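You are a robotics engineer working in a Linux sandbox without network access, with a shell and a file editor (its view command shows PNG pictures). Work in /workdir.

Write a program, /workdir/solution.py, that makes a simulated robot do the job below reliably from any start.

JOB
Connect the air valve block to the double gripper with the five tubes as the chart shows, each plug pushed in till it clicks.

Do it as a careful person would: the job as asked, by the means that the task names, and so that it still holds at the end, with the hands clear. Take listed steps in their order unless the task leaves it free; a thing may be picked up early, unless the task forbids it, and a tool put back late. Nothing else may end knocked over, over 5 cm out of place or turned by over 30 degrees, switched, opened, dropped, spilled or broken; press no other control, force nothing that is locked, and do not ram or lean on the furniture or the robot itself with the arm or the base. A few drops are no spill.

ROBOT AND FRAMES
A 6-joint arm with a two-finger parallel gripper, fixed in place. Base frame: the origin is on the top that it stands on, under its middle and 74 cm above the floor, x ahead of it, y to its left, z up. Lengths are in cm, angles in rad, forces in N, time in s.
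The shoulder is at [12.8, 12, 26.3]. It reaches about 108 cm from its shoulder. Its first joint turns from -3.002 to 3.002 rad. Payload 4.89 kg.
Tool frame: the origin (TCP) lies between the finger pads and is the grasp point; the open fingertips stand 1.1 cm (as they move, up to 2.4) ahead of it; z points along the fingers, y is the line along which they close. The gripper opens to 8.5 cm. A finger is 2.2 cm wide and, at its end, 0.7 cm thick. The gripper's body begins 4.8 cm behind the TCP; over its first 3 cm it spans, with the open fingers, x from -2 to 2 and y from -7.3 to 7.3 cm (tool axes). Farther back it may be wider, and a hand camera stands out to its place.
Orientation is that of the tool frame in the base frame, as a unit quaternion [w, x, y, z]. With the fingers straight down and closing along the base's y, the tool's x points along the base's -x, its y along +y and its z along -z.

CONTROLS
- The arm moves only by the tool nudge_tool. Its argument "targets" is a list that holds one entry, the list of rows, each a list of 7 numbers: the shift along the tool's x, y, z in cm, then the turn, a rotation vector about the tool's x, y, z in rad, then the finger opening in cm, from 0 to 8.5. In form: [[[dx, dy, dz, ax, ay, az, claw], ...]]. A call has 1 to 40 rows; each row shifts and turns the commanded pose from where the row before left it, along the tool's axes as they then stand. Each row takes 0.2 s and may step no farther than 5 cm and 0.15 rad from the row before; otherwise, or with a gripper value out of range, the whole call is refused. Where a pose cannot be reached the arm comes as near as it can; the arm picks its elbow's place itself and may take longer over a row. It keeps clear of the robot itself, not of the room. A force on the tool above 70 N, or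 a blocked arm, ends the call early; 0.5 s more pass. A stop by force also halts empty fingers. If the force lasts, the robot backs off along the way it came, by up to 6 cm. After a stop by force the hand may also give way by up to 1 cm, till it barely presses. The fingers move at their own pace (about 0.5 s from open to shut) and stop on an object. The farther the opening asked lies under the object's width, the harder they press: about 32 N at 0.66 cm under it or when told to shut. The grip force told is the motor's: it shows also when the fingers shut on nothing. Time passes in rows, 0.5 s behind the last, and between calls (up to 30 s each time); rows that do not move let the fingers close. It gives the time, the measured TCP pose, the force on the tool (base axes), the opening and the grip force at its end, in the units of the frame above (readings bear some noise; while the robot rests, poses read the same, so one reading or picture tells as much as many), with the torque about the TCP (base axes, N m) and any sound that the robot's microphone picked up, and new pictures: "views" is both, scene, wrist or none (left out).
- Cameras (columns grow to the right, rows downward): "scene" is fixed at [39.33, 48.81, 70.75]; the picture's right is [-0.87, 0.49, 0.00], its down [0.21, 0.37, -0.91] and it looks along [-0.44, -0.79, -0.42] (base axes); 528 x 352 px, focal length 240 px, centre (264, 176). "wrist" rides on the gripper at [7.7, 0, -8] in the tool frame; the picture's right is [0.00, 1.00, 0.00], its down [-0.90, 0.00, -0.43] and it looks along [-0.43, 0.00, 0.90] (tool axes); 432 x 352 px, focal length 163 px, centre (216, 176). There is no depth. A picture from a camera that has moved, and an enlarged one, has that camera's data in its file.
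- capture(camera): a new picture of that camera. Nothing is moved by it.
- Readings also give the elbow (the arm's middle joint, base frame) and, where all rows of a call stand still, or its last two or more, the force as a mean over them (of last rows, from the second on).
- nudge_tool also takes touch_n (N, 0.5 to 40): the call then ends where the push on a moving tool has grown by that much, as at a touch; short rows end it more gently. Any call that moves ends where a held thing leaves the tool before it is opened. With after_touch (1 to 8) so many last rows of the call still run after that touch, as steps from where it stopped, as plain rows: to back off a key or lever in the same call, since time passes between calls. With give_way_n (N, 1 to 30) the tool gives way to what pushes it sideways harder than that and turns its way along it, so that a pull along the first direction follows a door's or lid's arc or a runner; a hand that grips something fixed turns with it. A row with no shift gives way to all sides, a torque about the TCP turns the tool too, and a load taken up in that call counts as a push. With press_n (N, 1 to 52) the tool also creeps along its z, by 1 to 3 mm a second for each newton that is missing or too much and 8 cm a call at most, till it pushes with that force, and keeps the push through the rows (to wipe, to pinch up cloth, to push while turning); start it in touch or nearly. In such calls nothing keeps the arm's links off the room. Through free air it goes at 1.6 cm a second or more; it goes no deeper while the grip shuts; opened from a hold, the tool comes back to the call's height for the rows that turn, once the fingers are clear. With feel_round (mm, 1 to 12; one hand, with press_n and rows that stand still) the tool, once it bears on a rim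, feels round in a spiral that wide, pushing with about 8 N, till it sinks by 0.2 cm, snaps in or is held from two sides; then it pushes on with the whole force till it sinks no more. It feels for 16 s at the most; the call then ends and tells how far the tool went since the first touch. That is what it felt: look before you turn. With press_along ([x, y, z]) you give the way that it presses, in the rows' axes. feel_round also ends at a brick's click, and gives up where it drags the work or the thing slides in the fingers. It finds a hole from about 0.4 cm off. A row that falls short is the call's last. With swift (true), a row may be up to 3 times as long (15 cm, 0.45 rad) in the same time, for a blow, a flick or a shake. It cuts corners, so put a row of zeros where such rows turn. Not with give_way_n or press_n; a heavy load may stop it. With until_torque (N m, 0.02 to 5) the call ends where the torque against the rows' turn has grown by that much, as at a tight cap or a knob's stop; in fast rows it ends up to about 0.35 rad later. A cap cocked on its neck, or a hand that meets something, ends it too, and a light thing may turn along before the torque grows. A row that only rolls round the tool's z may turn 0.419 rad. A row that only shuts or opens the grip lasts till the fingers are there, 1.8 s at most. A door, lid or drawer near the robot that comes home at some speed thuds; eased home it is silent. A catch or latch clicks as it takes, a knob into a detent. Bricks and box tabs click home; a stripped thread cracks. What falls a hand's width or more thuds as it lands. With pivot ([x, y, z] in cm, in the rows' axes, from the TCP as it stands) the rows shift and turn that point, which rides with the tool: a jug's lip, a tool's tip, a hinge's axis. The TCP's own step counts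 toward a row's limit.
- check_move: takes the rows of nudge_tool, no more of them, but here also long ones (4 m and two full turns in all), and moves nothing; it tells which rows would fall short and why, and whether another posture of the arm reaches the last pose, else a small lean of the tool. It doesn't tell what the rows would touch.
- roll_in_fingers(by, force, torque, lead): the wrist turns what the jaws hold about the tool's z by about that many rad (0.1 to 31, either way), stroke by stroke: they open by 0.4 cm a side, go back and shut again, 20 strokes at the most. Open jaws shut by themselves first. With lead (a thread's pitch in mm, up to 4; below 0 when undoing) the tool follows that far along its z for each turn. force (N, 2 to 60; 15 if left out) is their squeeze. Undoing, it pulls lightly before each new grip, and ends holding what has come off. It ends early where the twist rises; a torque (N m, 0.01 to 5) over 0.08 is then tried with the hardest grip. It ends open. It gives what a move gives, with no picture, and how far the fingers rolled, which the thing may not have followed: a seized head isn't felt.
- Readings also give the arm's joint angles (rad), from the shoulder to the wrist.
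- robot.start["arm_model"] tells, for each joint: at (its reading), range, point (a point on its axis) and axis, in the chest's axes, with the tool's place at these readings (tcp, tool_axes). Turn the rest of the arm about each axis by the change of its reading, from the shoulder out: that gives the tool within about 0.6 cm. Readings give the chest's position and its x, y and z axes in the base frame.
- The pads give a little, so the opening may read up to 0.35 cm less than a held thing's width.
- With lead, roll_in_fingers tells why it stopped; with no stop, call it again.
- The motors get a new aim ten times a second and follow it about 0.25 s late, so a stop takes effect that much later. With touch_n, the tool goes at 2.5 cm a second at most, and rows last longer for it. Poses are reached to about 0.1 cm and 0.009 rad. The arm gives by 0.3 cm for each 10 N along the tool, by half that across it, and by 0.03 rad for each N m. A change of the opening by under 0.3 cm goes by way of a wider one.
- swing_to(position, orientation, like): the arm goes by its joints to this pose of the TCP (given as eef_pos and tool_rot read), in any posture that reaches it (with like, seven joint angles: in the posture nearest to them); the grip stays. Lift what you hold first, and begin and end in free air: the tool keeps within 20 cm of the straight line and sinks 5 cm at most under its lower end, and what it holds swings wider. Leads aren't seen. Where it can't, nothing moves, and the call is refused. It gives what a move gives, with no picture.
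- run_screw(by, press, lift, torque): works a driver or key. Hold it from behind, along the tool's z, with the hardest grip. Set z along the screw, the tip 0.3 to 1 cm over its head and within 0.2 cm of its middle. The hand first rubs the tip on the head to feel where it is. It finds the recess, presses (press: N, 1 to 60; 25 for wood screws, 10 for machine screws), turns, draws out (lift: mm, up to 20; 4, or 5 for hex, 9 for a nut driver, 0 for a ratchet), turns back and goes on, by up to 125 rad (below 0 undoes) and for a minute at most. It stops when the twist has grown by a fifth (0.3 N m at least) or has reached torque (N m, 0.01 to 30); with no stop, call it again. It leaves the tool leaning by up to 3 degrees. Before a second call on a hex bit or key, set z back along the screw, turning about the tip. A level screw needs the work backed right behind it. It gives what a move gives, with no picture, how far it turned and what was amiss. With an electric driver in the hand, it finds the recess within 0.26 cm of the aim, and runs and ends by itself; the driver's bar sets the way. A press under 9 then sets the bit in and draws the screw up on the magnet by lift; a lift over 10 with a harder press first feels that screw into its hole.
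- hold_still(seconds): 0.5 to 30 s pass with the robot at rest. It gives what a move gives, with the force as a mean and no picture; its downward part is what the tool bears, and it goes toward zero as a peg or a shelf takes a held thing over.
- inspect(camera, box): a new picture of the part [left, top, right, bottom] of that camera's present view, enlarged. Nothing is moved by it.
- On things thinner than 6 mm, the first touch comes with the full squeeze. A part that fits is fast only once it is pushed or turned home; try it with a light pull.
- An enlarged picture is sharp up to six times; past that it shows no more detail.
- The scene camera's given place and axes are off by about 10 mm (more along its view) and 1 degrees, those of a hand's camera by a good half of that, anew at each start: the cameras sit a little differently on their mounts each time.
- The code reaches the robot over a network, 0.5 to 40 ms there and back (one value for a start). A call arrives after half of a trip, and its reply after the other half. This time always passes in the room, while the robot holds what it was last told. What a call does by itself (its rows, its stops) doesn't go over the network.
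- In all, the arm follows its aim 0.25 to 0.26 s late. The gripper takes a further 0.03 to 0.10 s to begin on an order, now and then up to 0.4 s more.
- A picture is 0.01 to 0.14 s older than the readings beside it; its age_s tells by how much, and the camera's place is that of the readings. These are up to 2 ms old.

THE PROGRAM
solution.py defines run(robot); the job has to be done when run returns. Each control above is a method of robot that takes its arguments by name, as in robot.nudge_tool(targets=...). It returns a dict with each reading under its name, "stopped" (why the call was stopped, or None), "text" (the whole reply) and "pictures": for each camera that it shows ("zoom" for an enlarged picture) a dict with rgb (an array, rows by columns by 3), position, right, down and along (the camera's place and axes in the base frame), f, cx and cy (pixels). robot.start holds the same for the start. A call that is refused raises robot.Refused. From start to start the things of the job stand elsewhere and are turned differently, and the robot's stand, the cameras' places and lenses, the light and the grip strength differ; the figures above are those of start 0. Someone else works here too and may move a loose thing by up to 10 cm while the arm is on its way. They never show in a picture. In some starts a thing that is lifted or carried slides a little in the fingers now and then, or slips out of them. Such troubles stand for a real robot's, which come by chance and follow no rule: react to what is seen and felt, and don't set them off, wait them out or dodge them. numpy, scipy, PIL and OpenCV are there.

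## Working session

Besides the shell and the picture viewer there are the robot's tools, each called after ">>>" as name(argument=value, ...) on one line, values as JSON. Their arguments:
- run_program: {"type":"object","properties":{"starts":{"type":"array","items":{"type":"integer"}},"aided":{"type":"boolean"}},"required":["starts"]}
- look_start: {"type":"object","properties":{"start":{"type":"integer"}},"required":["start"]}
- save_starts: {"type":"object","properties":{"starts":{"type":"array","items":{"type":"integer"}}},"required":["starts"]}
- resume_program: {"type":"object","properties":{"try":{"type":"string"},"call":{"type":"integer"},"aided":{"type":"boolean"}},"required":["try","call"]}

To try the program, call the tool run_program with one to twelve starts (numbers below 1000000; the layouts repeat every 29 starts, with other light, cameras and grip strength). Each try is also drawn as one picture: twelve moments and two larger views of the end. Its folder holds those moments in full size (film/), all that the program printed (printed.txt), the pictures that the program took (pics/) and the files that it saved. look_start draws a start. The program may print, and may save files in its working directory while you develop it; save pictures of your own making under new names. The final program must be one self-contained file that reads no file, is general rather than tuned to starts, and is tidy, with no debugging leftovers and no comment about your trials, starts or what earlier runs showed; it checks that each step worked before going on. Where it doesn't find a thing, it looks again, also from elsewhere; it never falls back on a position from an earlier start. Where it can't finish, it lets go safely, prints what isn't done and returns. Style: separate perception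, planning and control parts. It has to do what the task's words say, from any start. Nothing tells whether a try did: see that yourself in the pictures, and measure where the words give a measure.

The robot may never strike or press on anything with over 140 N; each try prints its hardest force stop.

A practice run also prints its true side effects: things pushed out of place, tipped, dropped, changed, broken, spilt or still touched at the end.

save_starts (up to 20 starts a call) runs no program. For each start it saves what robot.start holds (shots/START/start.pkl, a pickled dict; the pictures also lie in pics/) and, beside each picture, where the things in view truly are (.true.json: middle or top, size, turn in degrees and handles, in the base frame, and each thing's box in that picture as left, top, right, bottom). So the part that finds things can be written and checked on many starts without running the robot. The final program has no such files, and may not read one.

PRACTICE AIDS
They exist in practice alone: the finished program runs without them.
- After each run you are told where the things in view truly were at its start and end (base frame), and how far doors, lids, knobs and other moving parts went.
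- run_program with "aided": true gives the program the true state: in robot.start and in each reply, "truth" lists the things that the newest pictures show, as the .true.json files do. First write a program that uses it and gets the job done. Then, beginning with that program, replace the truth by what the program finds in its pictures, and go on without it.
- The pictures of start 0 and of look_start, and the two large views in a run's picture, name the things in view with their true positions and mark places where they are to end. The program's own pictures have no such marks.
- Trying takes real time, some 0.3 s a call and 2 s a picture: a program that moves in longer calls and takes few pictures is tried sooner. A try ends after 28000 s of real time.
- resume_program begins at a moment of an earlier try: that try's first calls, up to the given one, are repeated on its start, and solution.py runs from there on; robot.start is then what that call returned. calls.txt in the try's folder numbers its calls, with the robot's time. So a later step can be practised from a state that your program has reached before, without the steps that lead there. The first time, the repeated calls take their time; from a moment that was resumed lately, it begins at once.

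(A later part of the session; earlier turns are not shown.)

```bash
cd /workdir; python3 dev/brief.py 029_start{148,177,187,130,154,162,164,118,126,120,122} | grep -v "connect *$" | grep -v "connect G([^)]*)$" | cut -c1-170
```

```text
##### 029_start148
1 [38] black0 @[ 2.27 -27.94] -1.57 move to[6, -31]
10 [349] black1 @[ 1.47 30.41] 1.57 move G(1 0.25 -0.3 0.26 2.6) { [357] row 6: touch} to[16, 31]
12 [413] yellow1 @[ 3.06 42.06] 1.75 move G(1 0.50 -0.2 0.33 2.6) to[12, 38]
13 [437] yellow1 @[12.18 39.78] 2.09 connect check  
##### 029_start177
2 [73] black0 @[ 2.27 -27.98] -1.57 move to[6, -31]
4 [135] green1 @[12.78 25.41] 1.57 connect G(1 0.62 -0.2 0.33 2.6) { [155] row 11: touch} {(-0.02 2N) [156] row 3: it sank and bears again, or is held } feel
10 [373] black1 @[ 2.07 30.36] 1.57 move G(1 0.38 -0.2 0.33 2.6) to[16, 31]
11 [399] black1 @[16.69 32.25] 1.05 connect G(1 0.62 -0.3 0.26 2.6) { [406] row 6: touch}
12 [438] yellow1 @[ 3.16 42.46] 1.75 move G(1 0.50 -0.2 0.33 2.6) to[5, 35]
13 [467] yellow1 @[ 4.25 36.16] 2.44 connect check  
##### 029_start187
1 [32] yellow0 @[ 2.67 -15.62] -1.57 move G(-1 0.00 -0.4 0.20 1.1 COLLAR) to[15, -25]
2 [64] blue1 @[ 3.06 19.16] 1.57 move G(1 0.25 -0.3 0.26 2.0) to[8, 26]
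4 [136] blue1 @[ 6.93 27.19] 1.75 connect G(1 0.62 -0.3 0.26 2.6) { [144] row 6: touch}
6 [209] black0 @[ 6.04 -22.58] -1.57 move to[6, -26]
7 [241] red0 @[ 2.77 -26.45] -1.75 connect to[14, -28]
14 [509] yellow1 @[ 0.73 32.35] 2.09 move G(1 0.38 -0.3 0.26 2.6) to[16, 32]
15 [541] yellow1 @[17.05 33.19] 1.22 connect G(1 0.62 -0.2 0.33 2.6) { [560] row 11: touch} {(-0.07 2N) [561] row 3: it sank and bears again, or is held } feel check  
##### 029_start130
1 [32] blue1 @[17.54 18.46] 1.40 move G(-1 0.00 0.0 0.40 1.1 COLLAR) to[16, 32]
6 [186] black1 @[ 2.62 22.28] 1.57 move G(1 0.00 -0.4 0.20 1.5 COLLAR) to[9, 25]
12 [381] blue1 @[16.45 30.31] 1.57 connect G(1 0.62 -0.1 0.42 2.6) check  
##### 029_start154
1 [40] yellow0 @[ 2.17 -25.51] -1.57 move G(-1 -0.50 -0.1 0.42 1.7) to[6, -28]
2 [69] black1 @[ 5.84 26.05] 1.57 move to[10, 28]
3 [92] blue1 @[14.86 23.67] 1.75 connect G(-1 0.38 -0.2 0.33 2.6) to[13, 28]
7 [244] blue0 @[ 18.43 -30.71] -1.57 connect G(-1 0.25 0.0 0.55 1.7) { [252] row 6: touch} !met something.
8 [264] red0 @[ 15.95 -31.61] -1.57 connect G(-1 0.25 0.0 0.55 2.0) { [272] row 6: touch} !met something.
9 [279] black0 @[ 8.42 -32.2 ] -1.57 connect { [301] row 9: touch} {(-0.08 2N) [302] row 3: it sank and bears again, or is held } feel
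15 [509] red1 @[17.74 28.98] 1.75 connect check  
##### 029_start162
1 [33] green1 @[ 4.06 20.7 ] 1.57 move G(1 0.25 -0.2 0.33 2.6) to[10, 23]
2 [60] black1 @[ 6.04 26.54] 1.57 move to[6, 30]
4 [126] yellow0 @[ 1.08 -18.71] -1.57 drag at[11, 8] to[8, 29]
5 [155] yellow0 @[ 3.56 -0.35] -1.57 move | unseen ['yellow1'] G(-1 -0.25 0.0 0.22 1.5 COLLAR) to[8, -25]
6 [179] yellow0 @[ 7.93 -27.19] -1.57 connect { [201] row 10: touch} {(-0.27 2N) [202] row 3: it sank and bears again, or is held } feel to[10, -28] !the plug has not cli
8 [267] blue0 @[ 18.93 -21.49] -1.57 move to[19, -27]
11 [371] black0 @[ 12.78 -30.07] -1.40 connect G(-1 0.25 0.0 0.55 1.7) { [380] row 6: touch}
15 [516] black1 @[ 5.45 28.08] 1.75 move to[7, 30]
17 [572] yellow0 @[ 10.3 -30.07] -1.92 connect check  
##### 029_start164
1 [42] black1 @[ 6.14 23.82] 1.57 move to[16, 31]
2 [72] yellow0 @[ 1.58 -20.35] -1.92 move G(-1 0.00 -0.4 0.20 1.5 COLLAR) { [80] row 6: touch} to[8, -25]
3 [93] blue1 @[15.85 25.56] 1.22 move G(-1 -0.50 -0.3 0.26 2.6) to[13, 31]
7 [238] black0 @[ 4.75 -26.55] -1.57 move to[8, -28]
14 [506] blue1 @[13.77 28.23] 1.75 connect check  
##### 029_start118
2 [86] red0 @[ 16.55 -24.22] -1.40 connect G(-1 0.25 -0.2 0.33 2.6) { [93] row 6: touch}
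3 [123] blue1 @[16.35 24.46] 1.57 connect G(1 0.62 0.0 0.55 1.7) { [133] row 6: touch}
10 [396] black1 @[ 2.62 32.44] 1.57 move to[6, 35]
11 [429] black1 @[ 5.5 36.11] 1.40 connect G(1 0.62 -0.1 0.42 2.6) check  
##### 029_start126
1 [34] blue1 @[17.34 26.25] 1.75 move G(-1 -0.50 -0.1 0.42 1.7) to[16, 34]
11 [390] black1 @[ 1.28 31.61] 1.57 move to[4, 41]
12 [420] black1 @[ 3.66 41.52] 1.57 connect check  
##### 029_start120
1 [34] blue1 @[16.45 27.39] 1.75 move G(-1 -0.50 -0.1 0.42 1.7) to[16, 34]
2 [60] red0 @[ 15.66 -22.23] -1.57 move G(-1 0.00 0.0 0.22 1.5 COLLAR) to[18, -25]
12 [422] green1 @[12.39 32.45] 1.57 connect G(1 0.62 -0.1 0.42 2.6) check  
##### 029_start122
1 [32] green1 @[ 2.18 19.31] 1.40 move G(1 0.25 -0.4 0.20 1.5 STEM) to[8, 31]
2 [54] black1 @[ 5.35 26.89] 1.57 move G(-1 0.00 0.0 0.55 2.0) to[5, 36]
7 [231] black0 @[ 1.23 -24.16] -1.75 drag at[5, 8] to[6, 1]
8 [255] yellow0 @[ 10.5 -23.67] -1.40 move to[13, -27] { [269] row 16: touch}
14 [448] black1 @[ 4.46 29.32] 1.57 connect G(1 0.62 -0.3 0.26 2.0) check  
```

```bash
cd /workdir; ls; ls src dev | head -120; wc -l src/*.py solution.py; cat dev/mk.sh
```

```text
__pycache__
data
dev
pics
runs
shots
solution.py
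src
src_015
src_021
src_022
src_023
src_026
src_028
src_029
start0
dev:
_hook.py
base.py
brief.py
cal0.npy
common.py
fin.py
final_026.py
h1.py
h2.py
hook_base.py
hook_collect.py
hook_x.py
inhand.py
lib.py
mk.sh
mkres.py
o.png
pc.py
pics.py
resume.py
sheet.py
steps.py
t1.py
t10.py
t11.py
t12.py
t13.py
t14.py
t15.py
t16.py
t17.py
t18.py
t19.py
t2.py
t20.py
t21.py
t22.py
t23.py
t24.py
t25.py
t26.py
t27.py
t3.py
t30.py
t31.py
t32.py
t33.py
t34.py
t35.py
t36.py
t37.py
t38.py
t39.py
t4.py
t40.py
t41.py
t42.py
t43.py
t44.py
t45.py
t46.py
t47.py
t48.py
t49.py
t5.py
t50.py
t51.py
t52.py
t53.py
t54.py
t6.py
t7.py
t8.py
t9.py
trace.py

src:
a_head.py
b1_view.py
b2_survey.py
b3_read.py
c_kin.py
d_cell.py
e_plan.py
f_arm.py
g_job.py
   135 src/a_head.py
   181 src/b1_view.py
   198 src/b2_survey.py
    80 src/b3_read.py
    82 src/c_kin.py
   112 src/d_cell.py
   361 src/e_plan.py
   129 src/f_arm.py
   345 src/g_job.py
  1709 solution.py
  3332 total
#!/bin/sh
cd /workdir; cat src/*.py > dev/lib.py; cat dev/lib.py $1 > solution.py; python3 -m py_compile solution.py
```

```bash
cd /workdir; cat src/a_head.py src/b1_view.py src/b2_survey.py
```

```text
"""Connects the valve block to the double gripper with five tubes, as the chart shows.

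Lengths are in cm, angles in rad, forces in N.  A pose of the hand is the vector
(x, y, z, yaw, lean, roll); with all three angles at zero the fingers point straight down.
"""
import contextlib
import functools
import itertools
from dataclasses import dataclass, field

import cv2
import numpy as np
from scipy import ndimage
from scipy.optimize import least_squares
from scipy.spatial.transform import Rotation

COLOURS = ("red", "green", "blue", "yellow", "black")
UP = np.array([0.0, 0.0, 1.0])

# The parts.  Places on a plug are measured from the middle of its body, towards the stem.
BODY_RADIUS, BODY_HALF = 0.67, 1.2
STEM_RADIUS, STEM_TIP = 0.3, 2.6
COLLAR_RADIUS, COLLAR_END = 0.4, -1.7
TUBE_RADIUS, TUBE_LENGTH = 0.2, 58.0
STIFF_LENGTH = 9.0      # so short a piece of tube carries its plug along as if it were rigid
PORT_PITCH, PORT_HEIGHT = 4.2, 4.75
BLOCK_HALF, BLOCK_DEPTH, BLOCK_HEIGHT = 10.7, 6.2, 8.2

# What stands on the blocks, as boxes in a block's frame.
VALVES = [((-BLOCK_DEPTH, -10, 0), (-2.35, 10, 14.5))]
DOUBLE_GRIPPER = [((-BLOCK_DEPTH, -6.5, 0), (-2.35, 6.5, 19)),
                  ((-5.2, -8, 16), (-3.2, -4.6, 21.8)), ((-5.2, 4.6, 16), (-3.2, 8, 21.8))]

# The hand.
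FINGER_HALF, FINGER_THICK = 1.1, 0.75
WIDE_OPEN, PINCH_OPENING = 8.5, 2.0
ARM_STIFFNESS = 40.0    # N for each cm that the commanded pose lies beyond a contact
SNAG_FORCE = 14.0       # a pull this strong ends a move with something in the hand


class Failure(Exception):
    """A step did not work."""


# ----------------------------------------------------------------------------- geometry

def unit(vector):
    return np.asarray(vector, float) / np.linalg.norm(vector)


def heading(angle):
    return np.stack([np.cos(angle), np.sin(angle), np.zeros_like(angle, float)], -1)


def bearing(vector):
    return np.arctan2(np.asarray(vector)[..., 1], np.asarray(vector)[..., 0])


def wrap(angle):
    return (angle + np.pi) % (2 * np.pi) - np.pi


def tool_axes(pose):
    """The tool's axes, as columns, for one pose or an array of poses."""
    pose = np.asarray(pose, float)
    angles = np.stack([pose[..., 3], pose[..., 5], pose[..., 4] + np.pi], -1)
    return Rotation.from_euler("ZXY", angles).as_matrix()


def pose_of(position, axes):
    yaw, roll, lean = Rotation.from_matrix(axes).as_euler("ZXY")
    return np.array([*position, yaw, wrap(lean - np.pi), roll])


def pose_placing(point_in_tool, place, yaw, lean=0.0, roll=0.0):
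    """The pose, or array of poses, with these angles that brings a point of the tool to a place."""
    pose = np.stack(np.broadcast_arrays(0.0, 0.0, 0.0, yaw, lean, roll), -1)
    pose[..., :3] = place - np.einsum("...ij,...j->...i", tool_axes(pose), point_in_tool)
    return pose


def shifted(pose, offset):
    return np.concatenate([pose[..., :3] + offset, pose[..., 3:]], -1)


def combinations(*choices):
    """Flat arrays that together run through all combinations of these choices."""
    return [values.ravel() for values in np.meshgrid(*choices)]


def interpolate(start, end, step, turn):
    """Poses from just after start up to end, in even steps of at most this size."""
    change = end - start
    count = max(np.linalg.norm(change[:3]) / step, np.abs(change[3:]).sum() / turn)
    count = max(1, int(np.ceil(count)))
    return start + np.outer(np.arange(1, count + 1) / count, change)


def tip_reach(opening):
    """How far the fingertips stand ahead of the TCP at this opening."""
    return 2.42 - 0.025 * max(opening - 1.2, 0.0) ** 2


@dataclass
class Frame:
    """A level frame: 'out' points away from the ports, 'along' to the right when facing them."""
    origin: np.ndarray
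    angle: float

    def out(self):
        return heading(self.angle)

    def along(self):
        return heading(self.angle + np.pi / 2)

    def axes(self):
        return np.column_stack([self.out, self.along, UP])

    def point(self, out, along, height):
        return self.origin + np.stack(np.broadcast_arrays(out, along, height), -1) @ self.axes.T

    def local(self, points):
        return (points - self.origin) @ self.axes


@dataclass
class Block(Frame):
    """A block with five ports; the origin lies on the table under the middle port."""
    port_height: float = PORT_HEIGHT

    def ports(self):
        return self.point(0.0, PORT_PITCH * np.arange(-2, 3), self.port_height)


# ----------------------------------------------------------------------------- perception

class View:
    """A picture with its camera.  'mount' corrects the stated place and turn of the camera."""

    def __init__(self, picture, mount=None, on_hand=True):
        self.picture, self.on_hand = picture, on_hand
        self.rgb = picture["rgb"]
        self.focal, self.centre = picture["f"], np.array([picture["cx"], picture["cy"]])
        self.size = np.array(self.rgb.shape[1::-1])
        self.eye = np.array(picture["position"], float)
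        self.axes = np.column_stack([picture["right"], picture["down"], picture["along"]])
        if mount is not None:
            self.eye = self.eye + self.axes @ mount[:3]
            self.axes = self.axes @ Rotation.from_rotvec(mount[3:]).as_matrix()

    def pixel(self, points):
        local = (points - self.eye) @ self.axes
        return local[..., :2] / np.maximum(local[..., 2:], 1e-3) * self.focal + self.centre

    def sees(self, points, margin=1.0):
        pixel = self.pixel(points)
        return ((pixel > margin) & (pixel < self.size - margin)).all(-1)

    def read(self, pixels, image=None):
        """The picture, or an image of its size, at a two-dimensional array of pixels."""
        pixels = np.clip(pixels - 0.5, -5, 5000).astype(np.float32)
        image = self.rgb.astype(np.float32) if image is None else image
        return cv2.remap(image, pixels[..., 0], pixels[..., 1], cv2.INTER_LINEAR, borderMode=cv2.BORDER_REPLICATE)

    def sample(self, points, image=None):
        return self.read(self.pixel(points), image)

    def unhidden(self, boxes):
        """An image that is 1 where neither the fingers nor one of these boxes are in the way."""
        image = np.ones(self.rgb.shape[:2], np.float32)
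        if self.on_hand:
            image[max(0, int(self.centre[1] + 0.08 * self.focal)):] = 0
        for frame, low, high in boxes:
            corners = frame.point(*np.array(list(itertools.product(*zip(low, high)))).T)
            cv2.fillConvexPoly(image, cv2.convexHull(np.clip(self.pixel(corners), -9000, 9000).astype(np.int32)), 0)
        return image


def log_colour(rgb):
    return np.log(np.maximum(rgb, 0).astype(np.float32) + 8)


def tints(logs):
    return np.stack([logs[..., 0] - logs[..., 1], logs[..., 1] - logs[..., 2], logs.mean(-1)], -1)


def blueness(logs):
    return logs[..., 2] - logs[..., 0]


def peaks(score, threshold, spacing):
    """Rows and columns of the local maxima above a threshold, best first."""
    found = np.argwhere((score > threshold) & (score == ndimage.maximum_filter(score, spacing)))
    return found[np.argsort(-score[tuple(found.T)])]


def ring_score(rgb, scale, stretch=1.0, shear=0.0):
    """How much each place of a straightened picture looks like a port: a blue ring round a dark hole."""
    logs = log_colour(rgb)
    blue, bright = blueness(logs), logs.mean(2)
    half = int(1.6 * scale * max(stretch, 1 + abs(shear)))
    rows, columns = np.mgrid[-half:half + 1, -half:half + 1] / scale
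    rows = rows / stretch
    columns = columns + shear * rows
    radius, quarter = np.hypot(rows, columns), np.round(np.arctan2(rows, columns) / (np.pi / 2)) % 4

    def band(image, inner, outer, part=True):
        kernel = ((radius >= inner) & (radius < outer) & part).astype(np.float32)
        return cv2.filter2D(image, -1, kernel / kernel.sum())

    ring = np.min([band(blue, 0.8, 1.05, quarter == side) for side in range(4)], axis=0)
    ring -= np.maximum(band(blue, 1.25, 1.55), band(blue, 0.35, 0.6))
    hole = np.min([band(bright, 0.42, 0.68, quarter % 2 == side) for side in range(2)], axis=0) - band(bright, 0, 0.26)
    return np.minimum(ring / 0.1, hole / 0.2)


def find_rings(view, frame):
    """Places of port rings in a view from the front, near a guessed frame."""
    scale = 8
    out, along = np.meshgrid(np.arange(-18, 18, 1 / scale), np.arange(-48, 48, 1 / scale), indexing="ij")
    grid = frame.point(out, along, PORT_HEIGHT)
    rgb = view.sample(grid)
    score = np.max([ring_score(rgb, scale, stretch, shear)
                    for stretch in (0.7, 1.0, 1.4) for shear in (-0.4, 0.0, 0.4)], axis=0)
    score[~view.sees(grid, 6)] = 0
    found = tuple(peaks(score, 0.6, 15)[:20].T)
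    return grid[found]


def rows_of_ports(view, frame):
    """Rows of five evenly spaced rings in a view from the front, each from left to right."""
    rings, rows = find_rings(view, frame), []
    for first, last in itertools.permutations(rings, 2):
        row = first + np.outer(np.linspace(0, 1, 5), last - first)
        spaced = abs(np.linalg.norm(last - first) / (4 * PORT_PITCH) - 1) < 0.2
        if spaced and np.cross(last - first, UP) @ (view.eye - first) > 0:
            apart = np.linalg.norm(row[:, None] - rings, axis=2)
            if apart.min(1).max() < 1.1 and all(np.linalg.norm(row[2] - other[2]) > BLOCK_HALF for other in rows):
                rows.append(rings[apart.argmin(1)])
    return rows


def block_at(row):
    return Block(row.mean(0) * [1, 1, 0], bearing(np.cross(row[-1] - row[0], UP)))


def find_hole(view, block, port, search):
    """The pixel of a port's dark hole, looked for within 'search' of its expected place; None if unseen."""
    scale = 24
    span = np.arange(-(search + 1.6) * scale, (search + 1.6) * scale + 1) / scale
    grid = port + span[None, :, None] * block.along + span[:, None, None] * UP
    if not view.sees(port, 12):
        return None
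    rgb = view.sample(grid)
    bright = log_colour(rgb).mean(2)
    score = ring_score(rgb, scale) * (np.hypot(*np.meshgrid(span, span)) < search)
    row, column = np.unravel_index(score.argmax(), score.shape)
    if score[row, column] < 1.0:
        return None
    middle = np.array([row, column], float)
    index = np.indices(score.shape).transpose(1, 2, 0)
    for _ in range(3):
        distance = np.linalg.norm(index - middle, axis=2) / scale
        dark, light = np.median(bright[distance < 0.2]), np.median(bright[(distance > 0.45) & (distance < 0.65)])
        weight = np.clip((light - bright) / max(light - dark, 0.05) * 2 - 0.5, 0, 1) * (distance < 0.55)
        middle = np.tensordot(weight, index, 2) / max(weight.sum(), 1e-6)
    height, side = span[0] + middle / scale
    return view.pixel(port + side * block.along + height * UP)


def shows_plug(view, block, port):
    """Whether, in a view from the front and above, a plug's body stands out from the block's face below a port."""
    out, aside = np.meshgrid(np.linspace(0.9, 1.9, 5), np.linspace(-0.3, 0.3, 3))
    patch = out[..., None] * block.out + aside[..., None] * block.along
    gaps = np.concatenate([place + patch for place in (block.ports()[1:] + block.ports()[:-1]) / 2])
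    body, face = (np.median(tints(log_colour(view.sample(points))), axis=(0, 1)) for points in (port + patch, gaps))
    return np.linalg.norm(body - face) > 0.4


def adjust(pictures, blocks):
    """Fits the camera's mount and the blocks' places to the holes in all pictures.

    Returns the blocks, the mount, and for each picture how far (cm) its holes lie from the fit."""
    def unpack(x):
        return [Block(np.array([*x[7 + 3 * i:9 + 3 * i], 0.0]), x[9 + 3 * i], x[6]) for i in range(len(blocks))], x[:6]

    def misfits(x):
        fitted, mount = unpack(x)
        ports = np.concatenate([block.ports() for block in fitted])
        for picture, holes in zip(pictures, sightings):
            view = View(picture, mount)
            yield np.ravel([(view.pixel(ports[n]) - pixel) * np.linalg.norm(ports[n] - view.eye) / view.focal
                            for n, pixel in holes.items() if pixel is not None])

    def cost(x, noise):
        return np.r_[np.concatenate(list(misfits(x))) / noise, x[:3] / 1.0, x[3:6] / 0.015, (x[6] - PORT_HEIGHT) / 0.05]

    def rough_sighting(view):
        return {5 * i + n: pixel for row in rows_of_ports(view, blocks[0]) for i, block in enumerate(blocks)
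                if np.linalg.norm(row[2, :2] - block.origin[:2]) < 7 for n, pixel in enumerate(view.pixel(row))}

    def fine_sighting(view, fitted):
        return {5 * i + n: find_hole(view, block, port, 0.6) for i, block in enumerate(fitted)
                for n, port in enumerate(block.ports())}

    x = np.r_[np.zeros(6), PORT_HEIGHT, np.ravel([[*block.origin[:2], block.angle] for block in blocks])]
    sightings = [rough_sighting(View(picture)) for picture in pictures]
    for noise in (0.15, 0.03):
        x = least_squares(cost, x, loss="soft_l1", f_scale=2, args=(noise,)).x
        fitted, mount = unpack(x)
        sightings = [fine_sighting(View(picture, mount), fitted) for picture in pictures]
    x = least_squares(cost, x, loss="soft_l1", f_scale=2, args=(0.012,)).x
    return *unpack(x), [np.abs(errors) for errors in misfits(x)]


# How each colour stands out from its ground: log ratios red/green and green/blue, and log brightness.
ON_TABLE = {"red": (0.8, -0.12, -0.16), "green": (-1.2, 0.35, -0.44), "blue": (-1.35, -0.59, -0.3),
            "yellow": (0.12, 0.73, 0.1), "black": (-0.5, -0.2, -0.75)}
ON_PAPER = {"red": (0.65, 0.03, -0.6), "green": (-0.7, 0.32, -0.68), "blue": (-0.75, -0.32, -0.52),
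            "yellow": (0.12, 0.7, -0.33), "black": (-0.3, -0.05, -1.1)}


def colour_shares(contrast, looks):
    """For each tube colour, how fully (0 to 1) a contrast against the ground shows it."""
    weights = np.array([1.0, 1.4, 0.7], np.float32)
    patterns = np.array([looks[colour] for colour in COLOURS], np.float32) * weights
    lengths = np.linalg.norm(patterns, axis=1)
    reach = (contrast * weights) @ (patterns.T / lengths)
    shares = np.clip((reach / lengths - 0.3) / 0.35, 0, 1) * (reach == reach.max(-1, keepdims=True))
    return {colour: shares[..., n] for n, colour in enumerate(COLOURS)}


@dataclass
class Plug:
    """The middle of a plug's body and the direction of its stem."""
    colour: str
    centre: np.ndarray
    axis: np.ndarray

    @property
    def tip(self):
        return self.centre + STEM_TIP * self.axis

    @property
    def across(self):
        return unit(np.cross(UP, self.axis))

    def footprint(self):
        """Points that cover the plug, seen from above."""
        ahead, side = combinations(np.arange(COLLAR_END, STEM_TIP, 0.15), np.linspace(-1, 1, 7))
        aside = side * np.where(np.abs(ahead) < BODY_HALF, BODY_RADIUS, STEM_RADIUS)
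        return self.centre + np.outer(ahead, self.axis) + np.outer(aside, self.across)

    def in_tool(self, pose):
        axes = tool_axes(pose)
        return Plug(self.colour, (self.centre - pose[:3]) @ axes, self.axis @ axes)

    def in_base(self, pose):
        axes = tool_axes(pose)
        return Plug(self.colour, pose[:3] + axes @ self.centre, axes @ self.axis)


class Survey:
    """A map of a part of the table, made from views from above: where each colour lies, and what is bare."""

    def __init__(self, views, frame, outs, alongs, hiding, scale=10, level=0.4, gain=1.0):
        self.views, self.frame, self.scale, self.corner = list(views), frame, scale, np.array([outs[0], alongs[0]])
        self.grid = frame.point(*np.meshgrid(np.arange(*outs, 1 / scale), np.arange(*alongs, 1 / scale), indexing="ij"), level)
        shape = self.grid.shape[:2]
        contrast, warmth = np.zeros((*shape, 3), np.float32), np.zeros(shape)
        self.eyes, nearest = np.zeros((*shape, 3)), np.full(shape, np.inf)
        for view in self.views:
            shown = view.sees(self.grid) & (view.sample(self.grid, view.unhidden(hiding)) > 0.99)
            if shown.mean() < 0.02:
                continue
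            rgb = view.sample(self.grid)
            rgb[~shown] = np.median(rgb[shown], axis=0)
            ground = tints(log_colour(cv2.medianBlur(rgb.astype(np.uint8), 6 * scale + 1)))
            distance = np.where(shown, np.linalg.norm(self.grid - view.eye, axis=2), np.inf)
            distance += 20 / (1 + ndimage.distance_transform_edt(shown) / scale) ** 2
            better = distance < nearest
            contrast[better] = (tints(log_colour(rgb)) - ground)[better]
            warmth[better] = ground[better][:, 1]
            self.eyes[better], nearest[better] = view.eye, distance[better]
        self.seen = np.isfinite(nearest)
        if not self.seen.any():
            raise Failure("the table is not in view")
        warm = warmth + contrast[..., 1] > np.percentile(warmth[self.seen], 95) - 0.15      # the floor is bluer than the table
        table = self.seen & (ndimage.uniform_filter((warm - 0.5) * self.seen, 4 * scale) > 0)
        self.inland = ndimage.distance_transform_edt(table) / scale
        self.edge = outs[1] - np.median(table[::-1].argmax(0)) / scale                      # how far out the table reaches
        self.contrast = gain * contrast
        self.shares = colour_shares(self.contrast, ON_TABLE)

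    def cells(self, points):
        """Row and column for each point, kept within the map."""
        index = np.round((self.frame.local(points)[..., :2] - self.corner) * self.scale).astype(int)
        return tuple(np.moveaxis(np.clip(index, 0, np.array(self.seen.shape) - 1), -1, 0))

    def mean_in(self, image, places, angles, low, high, half_width):
        """Means of a map's image over rectangles that reach from 'low' to 'high' ahead of these cells."""
        ahead, aside = combinations(np.linspace(low, high, 7), np.linspace(-half_width, half_width, 5))
        cosine, sine = np.cos(angles)[:, None] * self.scale, np.sin(angles)[:, None] * self.scale
        rows, columns = places[:, :1] + ahead * cosine - aside * sine, places[:, 1:] + ahead * sine + aside * cosine
        return cv2.remap(image, columns.astype(np.float32), rows.astype(np.float32), cv2.INTER_LINEAR).mean(1)

    def plugs(self, colour):
        """The plugs of a colour that lie on the table, the most distinct first."""
        share, found = self.shares[colour], []
        dark = np.clip(-self.contrast[..., 2] / 0.7, 0, 1)
        metal = np.clip(-self.contrast[..., 1] / 0.15, 0, 1) * np.clip(1.2 - dark, 0, 1)
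        steps = np.linspace(-0.6, 0.6, 9) * self.scale
        samples = np.array(list(itertools.product(steps, steps, np.arange(0, 2 * np.pi, np.pi / 18))))
        for peak in peaks(cv2.GaussianBlur(share, None, 0.45 * self.scale), 0.5, 2 * self.scale + 1)[:12]:
            places, angles = peak + samples[:, :2], samples[:, 2]
            parts = [(1.6, share, -1.05, 1.05, 0.5), (-1.5, share, -1.1, 1.7, 1.0), (-0.3, share, 1.6, 2.4, 0.2),
                     (0.3, metal, 1.6, 2.4, 0.2), (0.2, dark, -1.65, -1.4, 0.25), (0.3, share, -3.6, -1.9, 0.25)]
            score = sum(weight * self.mean_in(image, places, angles, *box) for weight, image, *box in parts)
            best = score.argmax()
            place = self.frame.point(*(self.corner + places[best] / self.scale), self.grid[0, 0, 2])
            eye = self.eyes[tuple(peak)]
            centre = place + (eye - place) * (BODY_RADIUS - place[2]) / (eye[2] - place[2])
            found.append((score[best], Plug(colour, centre, heading(self.frame.angle + angles[best]))))
        found.sort(key=lambda item: -item[0])
        return [plug for n, (score, plug) in enumerate(found)
                if score > 0.85 and all(np.linalg.norm(plug.centre - other.centre) > 1.3 for _, other in found[:n])]

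    def places(self, colours, level=0.5):
        """The points of the map that show one of these colours.  Black must be darker than a shadow."""
        return self.grid[self.mask(colours, level)]

    def mask(self, colours, level):
        return np.any([self.shares[colour] > level + 0.35 * (colour == "black") for colour in colours], axis=0)

    def clearance(self, colours):
        """For each cell, how far it is from these colours."""
        return ndimage.distance_transform_edt(~self.mask(colours, 0.2)) / self.scale

    def tube(self, colour):
        """Points about 1 cm apart on the tube of a colour, and the tube's bearing at each."""
        share = cv2.GaussianBlur(self.shares[colour], None, 0.15 * self.scale)
        slope = np.gradient(share, axis=0) + 1j * np.gradient(share, axis=1)
        grain, strength = (ndimage.gaussian_filter(image, 0.8 * self.scale) for image in (slope ** 2, np.abs(slope) ** 2))
        least = 0.5 if colour == "black" else 0.25
        crest = share > np.maximum(0.85 * ndimage.maximum_filter(share, self.scale // 2 * 2 + 1), least)
        thin = cv2.GaussianBlur(share, None, 0.5 * self.scale) < 0.45
        cells = np.argwhere(crest & thin & (np.abs(grain) > 0.7 * strength))
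        _, group, counts = np.unique(cells // self.scale, axis=0, return_inverse=True, return_counts=True)
        middles = np.column_stack([np.bincount(group.ravel(), index) / counts for index in cells.T])[counts >= self.scale]
        bearings = np.angle(grain[tuple(np.round(middles).astype(int).T)]) / 2 + np.pi / 2 + self.frame.angle
        return self.frame.point(*(self.corner + middles / self.scale).T, TUBE_RADIUS), bearings


def plug_outline(eye):
    """Points on a plug's visible outline and the outline's direction there.

    All is in the plug's own axes: the stem's direction, the side that faces the eye, and across."""
    points, tangents = [], []
    parts = (COLLAR_END, -BODY_HALF, COLLAR_RADIUS), (-BODY_HALF, BODY_HALF, BODY_RADIUS), (BODY_HALF, STEM_TIP, STEM_RADIUS)
    for low, high, radius in parts:
        towards = radius ** 2 / eye[1]
        for place, side in itertools.product(np.arange(low + 0.1, high - 0.08, 0.1), (-1, 1)):
            points.append((place, towards, side * np.sqrt(radius ** 2 - towards ** 2)))
            tangents.append((1, 0, 0))
    for place, radius in (COLLAR_END, 0.33), (-BODY_HALF, 0.6), (BODY_HALF, 0.6), (STEM_TIP, 0.19):
        half = np.pi if place * (eye[0] - place) > 0 else 0.0
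        for angle in half + np.arcsin(np.linspace(-0.9, 0.9, int(radius * 30))):
            points.append((place, radius * np.cos(angle), radius * np.sin(angle)))
            tangents.append((0, -np.sin(angle), np.cos(angle)))
    points, tangents = np.array(points), np.array(tangents)
    rays = points[:, None] + (eye - points[:, None]) * np.linspace(0, 3, 30)[:, None] / np.linalg.norm(eye)
    ahead, off_axis = rays[..., 0], np.hypot(rays[..., 1], rays[..., 2])
    hidden = np.any([(ahead > low + 0.03) & (ahead < high - 0.03) & (off_axis < radius - 0.05)
                     for low, high, radius in parts], axis=(0, 2))
    return points[~hidden], tangents[~hidden]


def plug_axes(centres, axes, eye):
    """For each plug the rows: the stem's direction, the side that faces the eye, and across."""
    across = np.cross(axes, eye - centres)
    across /= np.linalg.norm(across, axis=-1, keepdims=True)
    return np.stack([axes, np.cross(across, axes), across], -2)


def fit_plug(view, guess, shifts, turns):
    """Fits a plug's outline to the edges in a view.

    The plug may lie off the guess by up to each of the 'shifts', and its axis by up to each of the 'turns'.
    Returns the plug and how well (0 to 1) its outline is borne out."""
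    moves = np.array([*shifts, *turns])
    shifting = np.arange(len(moves)) < len(shifts)
    pixels_per_cm = view.focal / np.linalg.norm(guess.centre - view.eye)
    random, elite, best = np.random.default_rng(0), np.zeros((1, len(moves))), guess
    for blur, spread in (0.09, 1.0), (0.06, 0.3), (0.04, 0.15), (0.025, 0.07), (0.025, 0.03):
        gap = max(blur * pixels_per_cm, 1.0)
        image = cv2.GaussianBlur(np.sqrt(view.rgb.astype(np.float32)), None, 0.8 * gap)
        points, tangents = plug_outline(plug_axes(best.centre, best.axis, view.eye) @ (view.eye - best.centre))
        noise = random.uniform(-spread, spread, (3000 if spread == 1 else 1200, len(moves)))
        samples = np.concatenate([elite, np.clip(elite[random.integers(len(elite), size=len(noise))] + noise, -1, 1)])
        centres = guess.centre + (samples * shifting) @ moves
        axes = guess.axis + (samples * ~shifting) @ moves
        axes /= np.linalg.norm(axes, axis=1, keepdims=True)
        frames = plug_axes(centres, axes, view.eye)
        pixels = view.pixel(centres[:, None] + points @ frames)
        edge = view.pixel(centres[:, None] + (points + 0.02 * tangents) @ frames) - pixels
        normals = gap * edge[..., ::-1] * (1, -1) / (np.linalg.norm(edge, axis=2, keepdims=True) + 1e-9)
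        step = np.linalg.norm(view.read(pixels + normals, image) - view.read(pixels - normals, image), axis=2)
        support = (step / (step + 1.5)).mean(1)
        order = np.argsort(0.02 * np.linalg.norm(samples, axis=1) - support)[:25]
        elite, best = samples[order], Plug(guess.colour, centres[order[0]], axes[order[0]])
    return best, support[order[0]]
```

```bash
cd /workdir; cat src/b3_read.py src/c_kin.py src/d_cell.py
```

```text
def frame_from_tubes(survey, base):
    """A guess of where the blocks stand: the tubes lie side by side in front of them.  None if they are not seen."""
    tubes = [survey.tube(colour) for colour in ("red", "green", "yellow")]
    points, bearings = (np.concatenate(part) for part in zip(*tubes))
    colours = np.repeat(np.arange(3), [len(tube[0]) for tube in tubes])
    on_table = survey.inland[survey.cells(points)] > 1.5
    if on_table.sum() < 50:
        return None
    fellows = (np.linalg.norm(points[:, None] - points, axis=2) < 25) & on_table
    kept = fellows[fellows.sum(1).argmax()]
    for _ in range(3):
        frame = Frame(points[kept].mean(0) * [1, 1, 0], np.angle(np.exp(2j * bearings[kept]).sum()) / 2 + np.pi / 2)
        out, along, _ = frame.local(points).T
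        kept = on_table & (np.abs(out) < 16) & (np.abs(along) < 45) & (np.abs(np.cos(bearings - frame.angle)) < 0.7)
        if kept.sum() < 50:
            return None
    span = np.percentile(along[kept], (3, 97))
    if span[1] - span[0] < 35 or np.sum(np.bincount(colours[kept]) >= 15) < 2:
        return None
    centre = frame.point(0, span.mean(), 0)
    angle = bearing(frame.out * np.sign(frame.out @ (centre - base)))
    return Frame(centre - 11 * heading(angle), angle)


def lettering(views, block):
    """The share of ink towards the sides of a block's port labels: words have some there, digits have none."""
    shares = []
    aside, height = np.meshgrid(np.r_[-1.4:-0.7:15j, 0.7:1.4:15j], np.linspace(6.75, 7.45, 10))
    for view, port in itertools.product(views, block.ports()):
        points = port * [1, 1, 0] + aside[..., None] * block.along + height[..., None] * UP
        if view.sees(points).all():
            bright = log_colour(view.sample(points)).mean(2)
            shares.append(np.mean(bright < np.percentile(bright, 90) - 0.3))
    return np.median(shares)


def read_chart(view, work):
    """The colours of the chart's lines from top to bottom, at their left and at their right ends; None if unclear."""
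    scale = 12
    slope = np.arange(36, 0, -1 / scale)[:, None]
    grid = work.point(-15 - 0.35 * slope, np.arange(-60, 60, 1 / scale), 0.94 * slope)
    rgb = view.sample(grid)
    paper = cv2.medianBlur(cv2.dilate(rgb, np.ones((scale, scale))).astype(np.uint8), 4 * scale + 1)
    contrast = tints(log_colour(rgb)) - tints(log_colour(paper))
    shown = view.sees(grid) & (view.sample(grid, view.unhidden([])) > 0.99)
    masks = {colour: ndimage.binary_opening((share > 0) & shown)
             for colour, share in colour_shares(contrast, ON_PAPER).items() if colour != "black"}
    together = np.min([ndimage.uniform_filter(mask.astype(np.float32), 14 * scale) for mask in masks.values()], axis=0)
    if together.max() < 0.005:
        return None
    middle, ends = np.argwhere(together > 0.9 * together.max()).mean(0), []
    for mask in masks.values():
        cells = np.argwhere(mask)
        cells = cells[(np.abs(cells - middle) < np.array([11, 9]) * scale).all(1)]
        if len(cells) < scale ** 2:
            return None
        left, right = np.percentile(cells[:, 1], (22, 78))
        ends.append([np.median(cells[cells[:, 1] <= left], axis=0), np.median(cells[cells[:, 1] >= right], axis=0)])
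    beyond = np.array(ends) + np.array([[0, -3], [0, 3]]) * scale
    if not ndimage.map_coordinates(shown, beyond.reshape(-1, 2).T, order=0).all():
        return None
    stroke = ndimage.grey_opening(-contrast[..., 2], (scale // 4, scale))
    columns = [order_with_black(dict(zip(masks, places)), stroke) for places in zip(*ends)]
    return None if None in columns else columns


def order_with_black(places, stroke):
    """Puts four coloured line ends in order, with black in the free row that shows a dark stroke; None if unclear."""
    order = sorted(places, key=lambda colour: places[colour][0])
    cells, darkness = np.array([places[colour] for colour in order]), np.zeros(5)
    for gap in range(5):
        rows = np.delete(np.arange(5), gap)
        step, first = np.polyfit(rows, cells, 1)
        if np.abs(first[0] + rows * step[0] - cells[:, 0]).max() < 0.15 * step[0]:
            spots = first + np.outer(gap + np.linspace(-0.3, 0.3, 13), step)
            darkness[gap] = ndimage.map_coordinates(stroke, spots.T, order=1).max()
    gap = darkness.argmax()
    return order[:gap] + ["black"] + order[gap:] if darkness[gap] > np.sort(darkness)[-2] + 0.4 else None


# ----------------------------------------------------------------------------- planning

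class Kinematics:
    """Closed-form joint angles and link places of the arm, elbow up."""

    def __init__(self, start):
        model = start["arm_model"]
        chest, axes = np.array(start["chest position"]), np.array(start["chest axes"])
        points = chest + np.array(model["point"]) @ axes
        across = np.array(model["axis"][1]) @ axes
        forward = np.cross(across, UP)
        self.base = points[0]
        _, shoulder, _, elbow, knuckle, wrist, _ = (points - self.base) @ np.column_stack([forward, across, UP])
        self.sides = shoulder[1], elbow[1], wrist[1]
        self.upper = np.linalg.norm(elbow[::2])
        self.fore = np.linalg.norm((knuckle - elbow)[::2])
        bend = np.array(model["axis"][5]) @ axes
        tool_z = np.array(model["tool_axes"][2]) @ axes
        tcp = chest + np.array(model["tcp"]) @ axes
        self.hand = (tcp - points[5]) @ tool_z
        self.wrist = abs((tcp - points[5]) @ bend)
        self.limits = np.array(model["range"])[[0, 1, 3, 4, 5, 6]]

    def solve(self, poses):
        """For an array of poses: joint angles, slack to the nearest limit, and spheres round the links."""
        axes = tool_axes(poses)
        tool_x, tool_z = axes[:, :, 0], axes[:, :, 2]
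        centre = poses[:, :3] - self.hand * tool_z - self.base
        radius = np.hypot(centre[:, 0], centre[:, 1])
        swing = np.arctan2(centre[:, 1], centre[:, 0]) - np.arcsin(np.minimum(self.sides[2] / radius, 1))
        forward = np.column_stack([np.cos(swing), np.sin(swing), 0 * swing])
        across = np.cross(UP, forward)
        bend = np.cross(across, tool_z)
        sine = np.linalg.norm(bend, axis=1)
        bend /= sine[:, None]
        knuckle = centre + self.wrist * bend
        ahead, height = (knuckle * forward).sum(1), knuckle[:, 2]
        span = np.hypot(ahead, height)
        fold = np.arccos(np.clip((span ** 2 - self.upper ** 2 - self.fore ** 2) / (2 * self.upper * self.fore), -1, 1))
        lift = np.arctan2(ahead, height) - np.arctan2(self.fore * np.sin(fold), self.upper + self.fore * np.cos(fold))
        pitch = lift + fold - np.arctan2(-(bend * forward).sum(1), -bend[:, 2]) + np.pi / 2
        joints = np.column_stack([
            swing, lift, fold, wrap(pitch - np.pi / 2) + np.pi / 2, np.arctan2(sine, (across * tool_z).sum(1)),
            np.arctan2((np.cross(bend, tool_x) * tool_z).sum(1), (bend * tool_x).sum(1))])
        slack = np.minimum(joints - self.limits[:, 0], self.limits[:, 1] - joints).min(1)
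        slack = np.min([slack, fold - 0.2, 2.75 - fold, sine - 0.3, (radius - self.sides[2] - 3) / 10], axis=0)

        elbow = self.upper * (np.sin(lift)[:, None] * forward + np.cos(lift)[:, None] * UP)
        near = knuckle + (self.sides[1] - self.sides[2]) * across
        links = [(self.sides[0] * across, elbow + self.sides[0] * across, 6.0, 7),
                 (elbow + self.sides[1] * across, near, 4.3, 10),
                 (near - 1.5 * across, knuckle, 4.3, 4),
                 (knuckle + 1.5 * bend, centre, 4.3, 4),
                 (centre - 1.5 * tool_z, centre + 10 * tool_z, 4.4, 4)]
        centres = [a + share * (b - a) for a, b, _, count in links for share in np.linspace(0, 1, count)]
        radii = [size for _, _, size, count in links for _ in range(count)]
        return joints, slack, np.stack(centres, 1) + self.base, np.array(radii)

    def unwind(self, poses):
        """The same pose or poses, with the yaw on the turn that the last joint can reach."""
        poses = np.array(poses, float)
        rows = poses.reshape(-1, 6)
        joints = self.solve(rows)[0]
        rows[:, 3] += 2 * np.pi * np.round((joints[:, 0] - joints[:, 5] - rows[:, 3]) / (2 * np.pi))
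        return poses


def hand_spheres(opening):
    """Rows of (x, y, z, radius) in the tool frame that cover the fingers, the gripper and its camera."""
    tip, inner = tip_reach(opening), opening / 2
    knuckle = np.array([5.7 + 0.075 * opening, -6.4 - 0.25 * opening])
    joint = np.array([inner + 2.5, tip - 5.1])
    finger = [(0.73, inner + 0.37, tip - back, 0.37) for back in (0.37, 1.2, 2.0)]
    finger += [(0.6, inner + 0.9, tip - 2.7, 0.6), (0.65, inner + 1.3, tip - 3.9, 0.7)]
    finger += [(0.6, *(joint + share * (knuckle - joint)), 0.75) for share in (0, 0.33, 0.67, 1)]
    finger += [(1.0, inner * 0.7 + 0.8, -3.4, 1.0)]
    spheres = [(sx * x, sy * y, z, r) for x, y, z, r in finger for sx in (-1, 1) for sy in (-1, 1)]
    spheres += [(0, y, -6.6, 2.0) for y in (-2.3, 0, 2.3)] + [(0, 0, -10.4, 4.0), (0, 0, -13, 4.3)]
    spheres += [(-3.9, 0, -8.2, 1.8), (-3.9, 0, -10.4, 1.8), (8.3, 0, -9.3, 2.5), (5.4, 0, -10.8, 1.6)]
    return np.array(spheres)


class Workcell:
    """What the arm must keep clear of, and routes that do so."""

    def __init__(self, start):
        self.kinematics = Kinematics(start)
        self.stand = Frame(np.array(start["chest position"]) * [1, 1, 0], bearing(start["chest axes"][0]))
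        self.boxes, self.hiding, self.seated = [], [], []
        self.outward = np.zeros(3)
        self.load = np.zeros((0, 4))
        self.leash = np.zeros(3), np.inf
        camera = start["pictures"]["wrist"]
        w, x, y, z = start["tool_rot"]
        axes = Rotation.from_quat([x, y, z, w]).as_matrix()
        self.eye_in_tool = (np.array(camera["position"]) - start["eef_pos"]) @ axes
        self.camera_tilt = float(np.arccos(camera["along"] @ axes[:, 2]))

    def set_unexplored(self):
        """Before anything is found, everything up to the chart's height counts as occupied."""
        self.boxes = [(self.stand, (-200, -200, 0), (200, 200, 27))]

    def set_guess(self, work):
        self.boxes = [(work, (-60, -80, 0), (9, 80, 22)), (work, (-60, -80, 0), (-10, 80, 27))]
        self.outward = work.out

    def set_blocks(self, work, blocks, tops):
        """'tops' gives the boxes that stand on each block."""
        self.boxes = [(self.stand, (-16, -21.5, 0), (16, 12.5, 10.2))]
        body = (-BLOCK_DEPTH, -BLOCK_HALF, 0), (0, BLOCK_HALF, BLOCK_HEIGHT)
        foot = (-BLOCK_DEPTH, -BLOCK_HALF - 1.9, 0), (0.2, BLOCK_HALF + 1.9, 0.55)
        self.boxes += [(block, *box) for block, top in zip(blocks, tops) for box in (body, foot, *top)]
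        self.hiding = [(frame, np.array(low) - 0.2, np.array(high) + 0.15) for frame, low, high in self.boxes]
        self.boxes += [(work, (-60, -60, 0), (front, 20, height)) for front, height in ((-20, 27), (-16, 20), (-11, 12))]
        self.outward = work.out

    def set_seated(self, ends):
        """Takes account of the plugs of these ends, which stand out from their ports."""
        box = (0, -BODY_RADIUS, -BODY_RADIUS), (4, BODY_RADIUS, BODY_RADIUS)
        self.seated = [(Frame(end.port, end.block.angle), *box) for end in ends]

    def set_load(self, held=None, anchor=None, length=np.inf):
        """Takes account of a plug in the hand, and of a tube that ties the hand to an anchor."""
        self.load = np.array([[*held.tip, STEM_RADIUS]]) if held else np.zeros((0, 4))
        self.leash = (np.zeros(3), np.inf) if anchor is None else (anchor, length)

    def distance(self, points):
        """How far points are from the fixed things on the table."""
        nearest, columns = np.inf, points.reshape(-1, 3).T
        for frame, low, high in self.boxes + self.seated:
            middle, half = np.add(high, low) / 2 + frame.origin @ frame.axes, np.subtract(high, low) / 2
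            beyond = np.abs(frame.axes.T @ columns - middle[:, None]) - half[:, None]
            nearest = np.minimum(nearest, np.sqrt((np.maximum(beyond, 0) ** 2).sum(0)) + np.minimum(beyond.max(0), 0))
        return nearest.reshape(points.shape[:-1])

    def margin(self, poses, opening):
        """For each pose the room (cm) left round the hand and arm; negative where it cannot be taken."""
        poses = np.atleast_2d(poses)
        joints, slack, links, link_radii = self.kinematics.solve(poses)
        spheres = np.concatenate([hand_spheres(opening), self.load])
        hand = poses[:, None, :3] + spheres[:, :3] @ tool_axes(poses).transpose(0, 2, 1)
        bulky = spheres[:, 3] > 1.2
        body = np.concatenate([hand[:, bulky], links[:, -8:]], 1)
        body_radii = np.r_[spheres[bulky, 3], link_radii[-8:]]
        column = self.kinematics.base + np.outer([-16, -8, 0], UP)
        trunk = np.concatenate([links[:, :7], np.broadcast_to(column, (len(poses), 3, 3))], 1)
        trunk_radii = np.r_[link_radii[:7], 8.0, 7.0, 7.0]

        def gap(first, first_radii, second, second_radii):
            apart = np.sqrt(sum((first[:, :, None, n] - second[:, None, :, n]) ** 2 for n in range(3)))
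            return (apart - first_radii[:, None] - second_radii).min((1, 2))

        room = np.min([
            (self.distance(hand) - spheres[:, 3]).min(1),
            (self.distance(links[:, 7:17]) - link_radii[7:17]).min(1) - 2.6,
            (self.distance(links[:, 17:]) - link_radii[17:]).min(1) - 1.0,
            (hand[:, bulky, 2] - spheres[bulky, 3]).min(1),
            (links[..., 2] - link_radii).min(1) - 3.0,
            4 * gap(np.concatenate([body, links[:, 14:21]], 1), np.r_[body_radii, link_radii[14:21]], trunk, trunk_radii) - 3,
            4 * gap(hand[:, bulky], spheres[bulky, 3], links[:, 7:17], link_radii[7:17]) - 1,
            50 * (slack - 0.035),
            self.leash[1] - np.linalg.norm(poses[:, :3] - self.leash[0], axis=1)], axis=0)
        wound = np.abs(joints[:, 0] - joints[:, 5] - poses[:, 3]) > np.pi / 2
        return np.where(wound, -100.0, room)

    def route(self, start, goal, opening, room=1.0):
        """Via poses from start to goal, the goal included; None if no way is found."""
        ends = self.margin([start, goal], opening)
        if ends[1] < 0:
            return None
        inward = heading(bearing(self.kinematics.base - goal[:3]))
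        top = max(start[2], goal[2])
        detours = [[shifted(pose, offset + (top + rise - pose[2]) * UP) for pose in (start, goal)]
                   for offset in (0 * UP, 6 * self.outward, 14 * self.outward, 8 * inward) for rise in (0, 5, 11, 18, 26)]
        for vias in [[], *detours]:
            stops = [start, *vias, goal]
            path = np.concatenate([interpolate(a, b, 1.5, 0.08) for a, b in zip(stops, stops[1:])])
            from_ends = np.linalg.norm(path[:, None, :3] - np.array([start[:3], goal[:3]]), axis=2)
            needed = np.maximum(ends - 0.15 + 0.1 * from_ends, np.minimum(ends - 0.15 + 0.3 * from_ends, 0))
            needed = np.minimum(room, needed.min(1))
            if (self.margin(path, opening) >= needed).all():
                return stops[1:]
        return None

    def view_poses(self, eye, target, facing=None, sides=(1, -1)):
        """Poses that put the camera at 'eye' with the target in the part of its picture above the fingers."""
        toward = target - eye
        facing = bearing(toward) if facing is None else facing
        slant = np.arctan2(toward @ heading(facing), -toward[2])
        for side, above in itertools.product(sides, (0.35, 0.2, 0.5)):
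            yaw = facing + (np.pi if side > 0 else 0.0)
            yield self.kinematics.unwind(pose_placing(self.eye_in_tool, eye, yaw, self.camera_tilt + side * slant - above))
```

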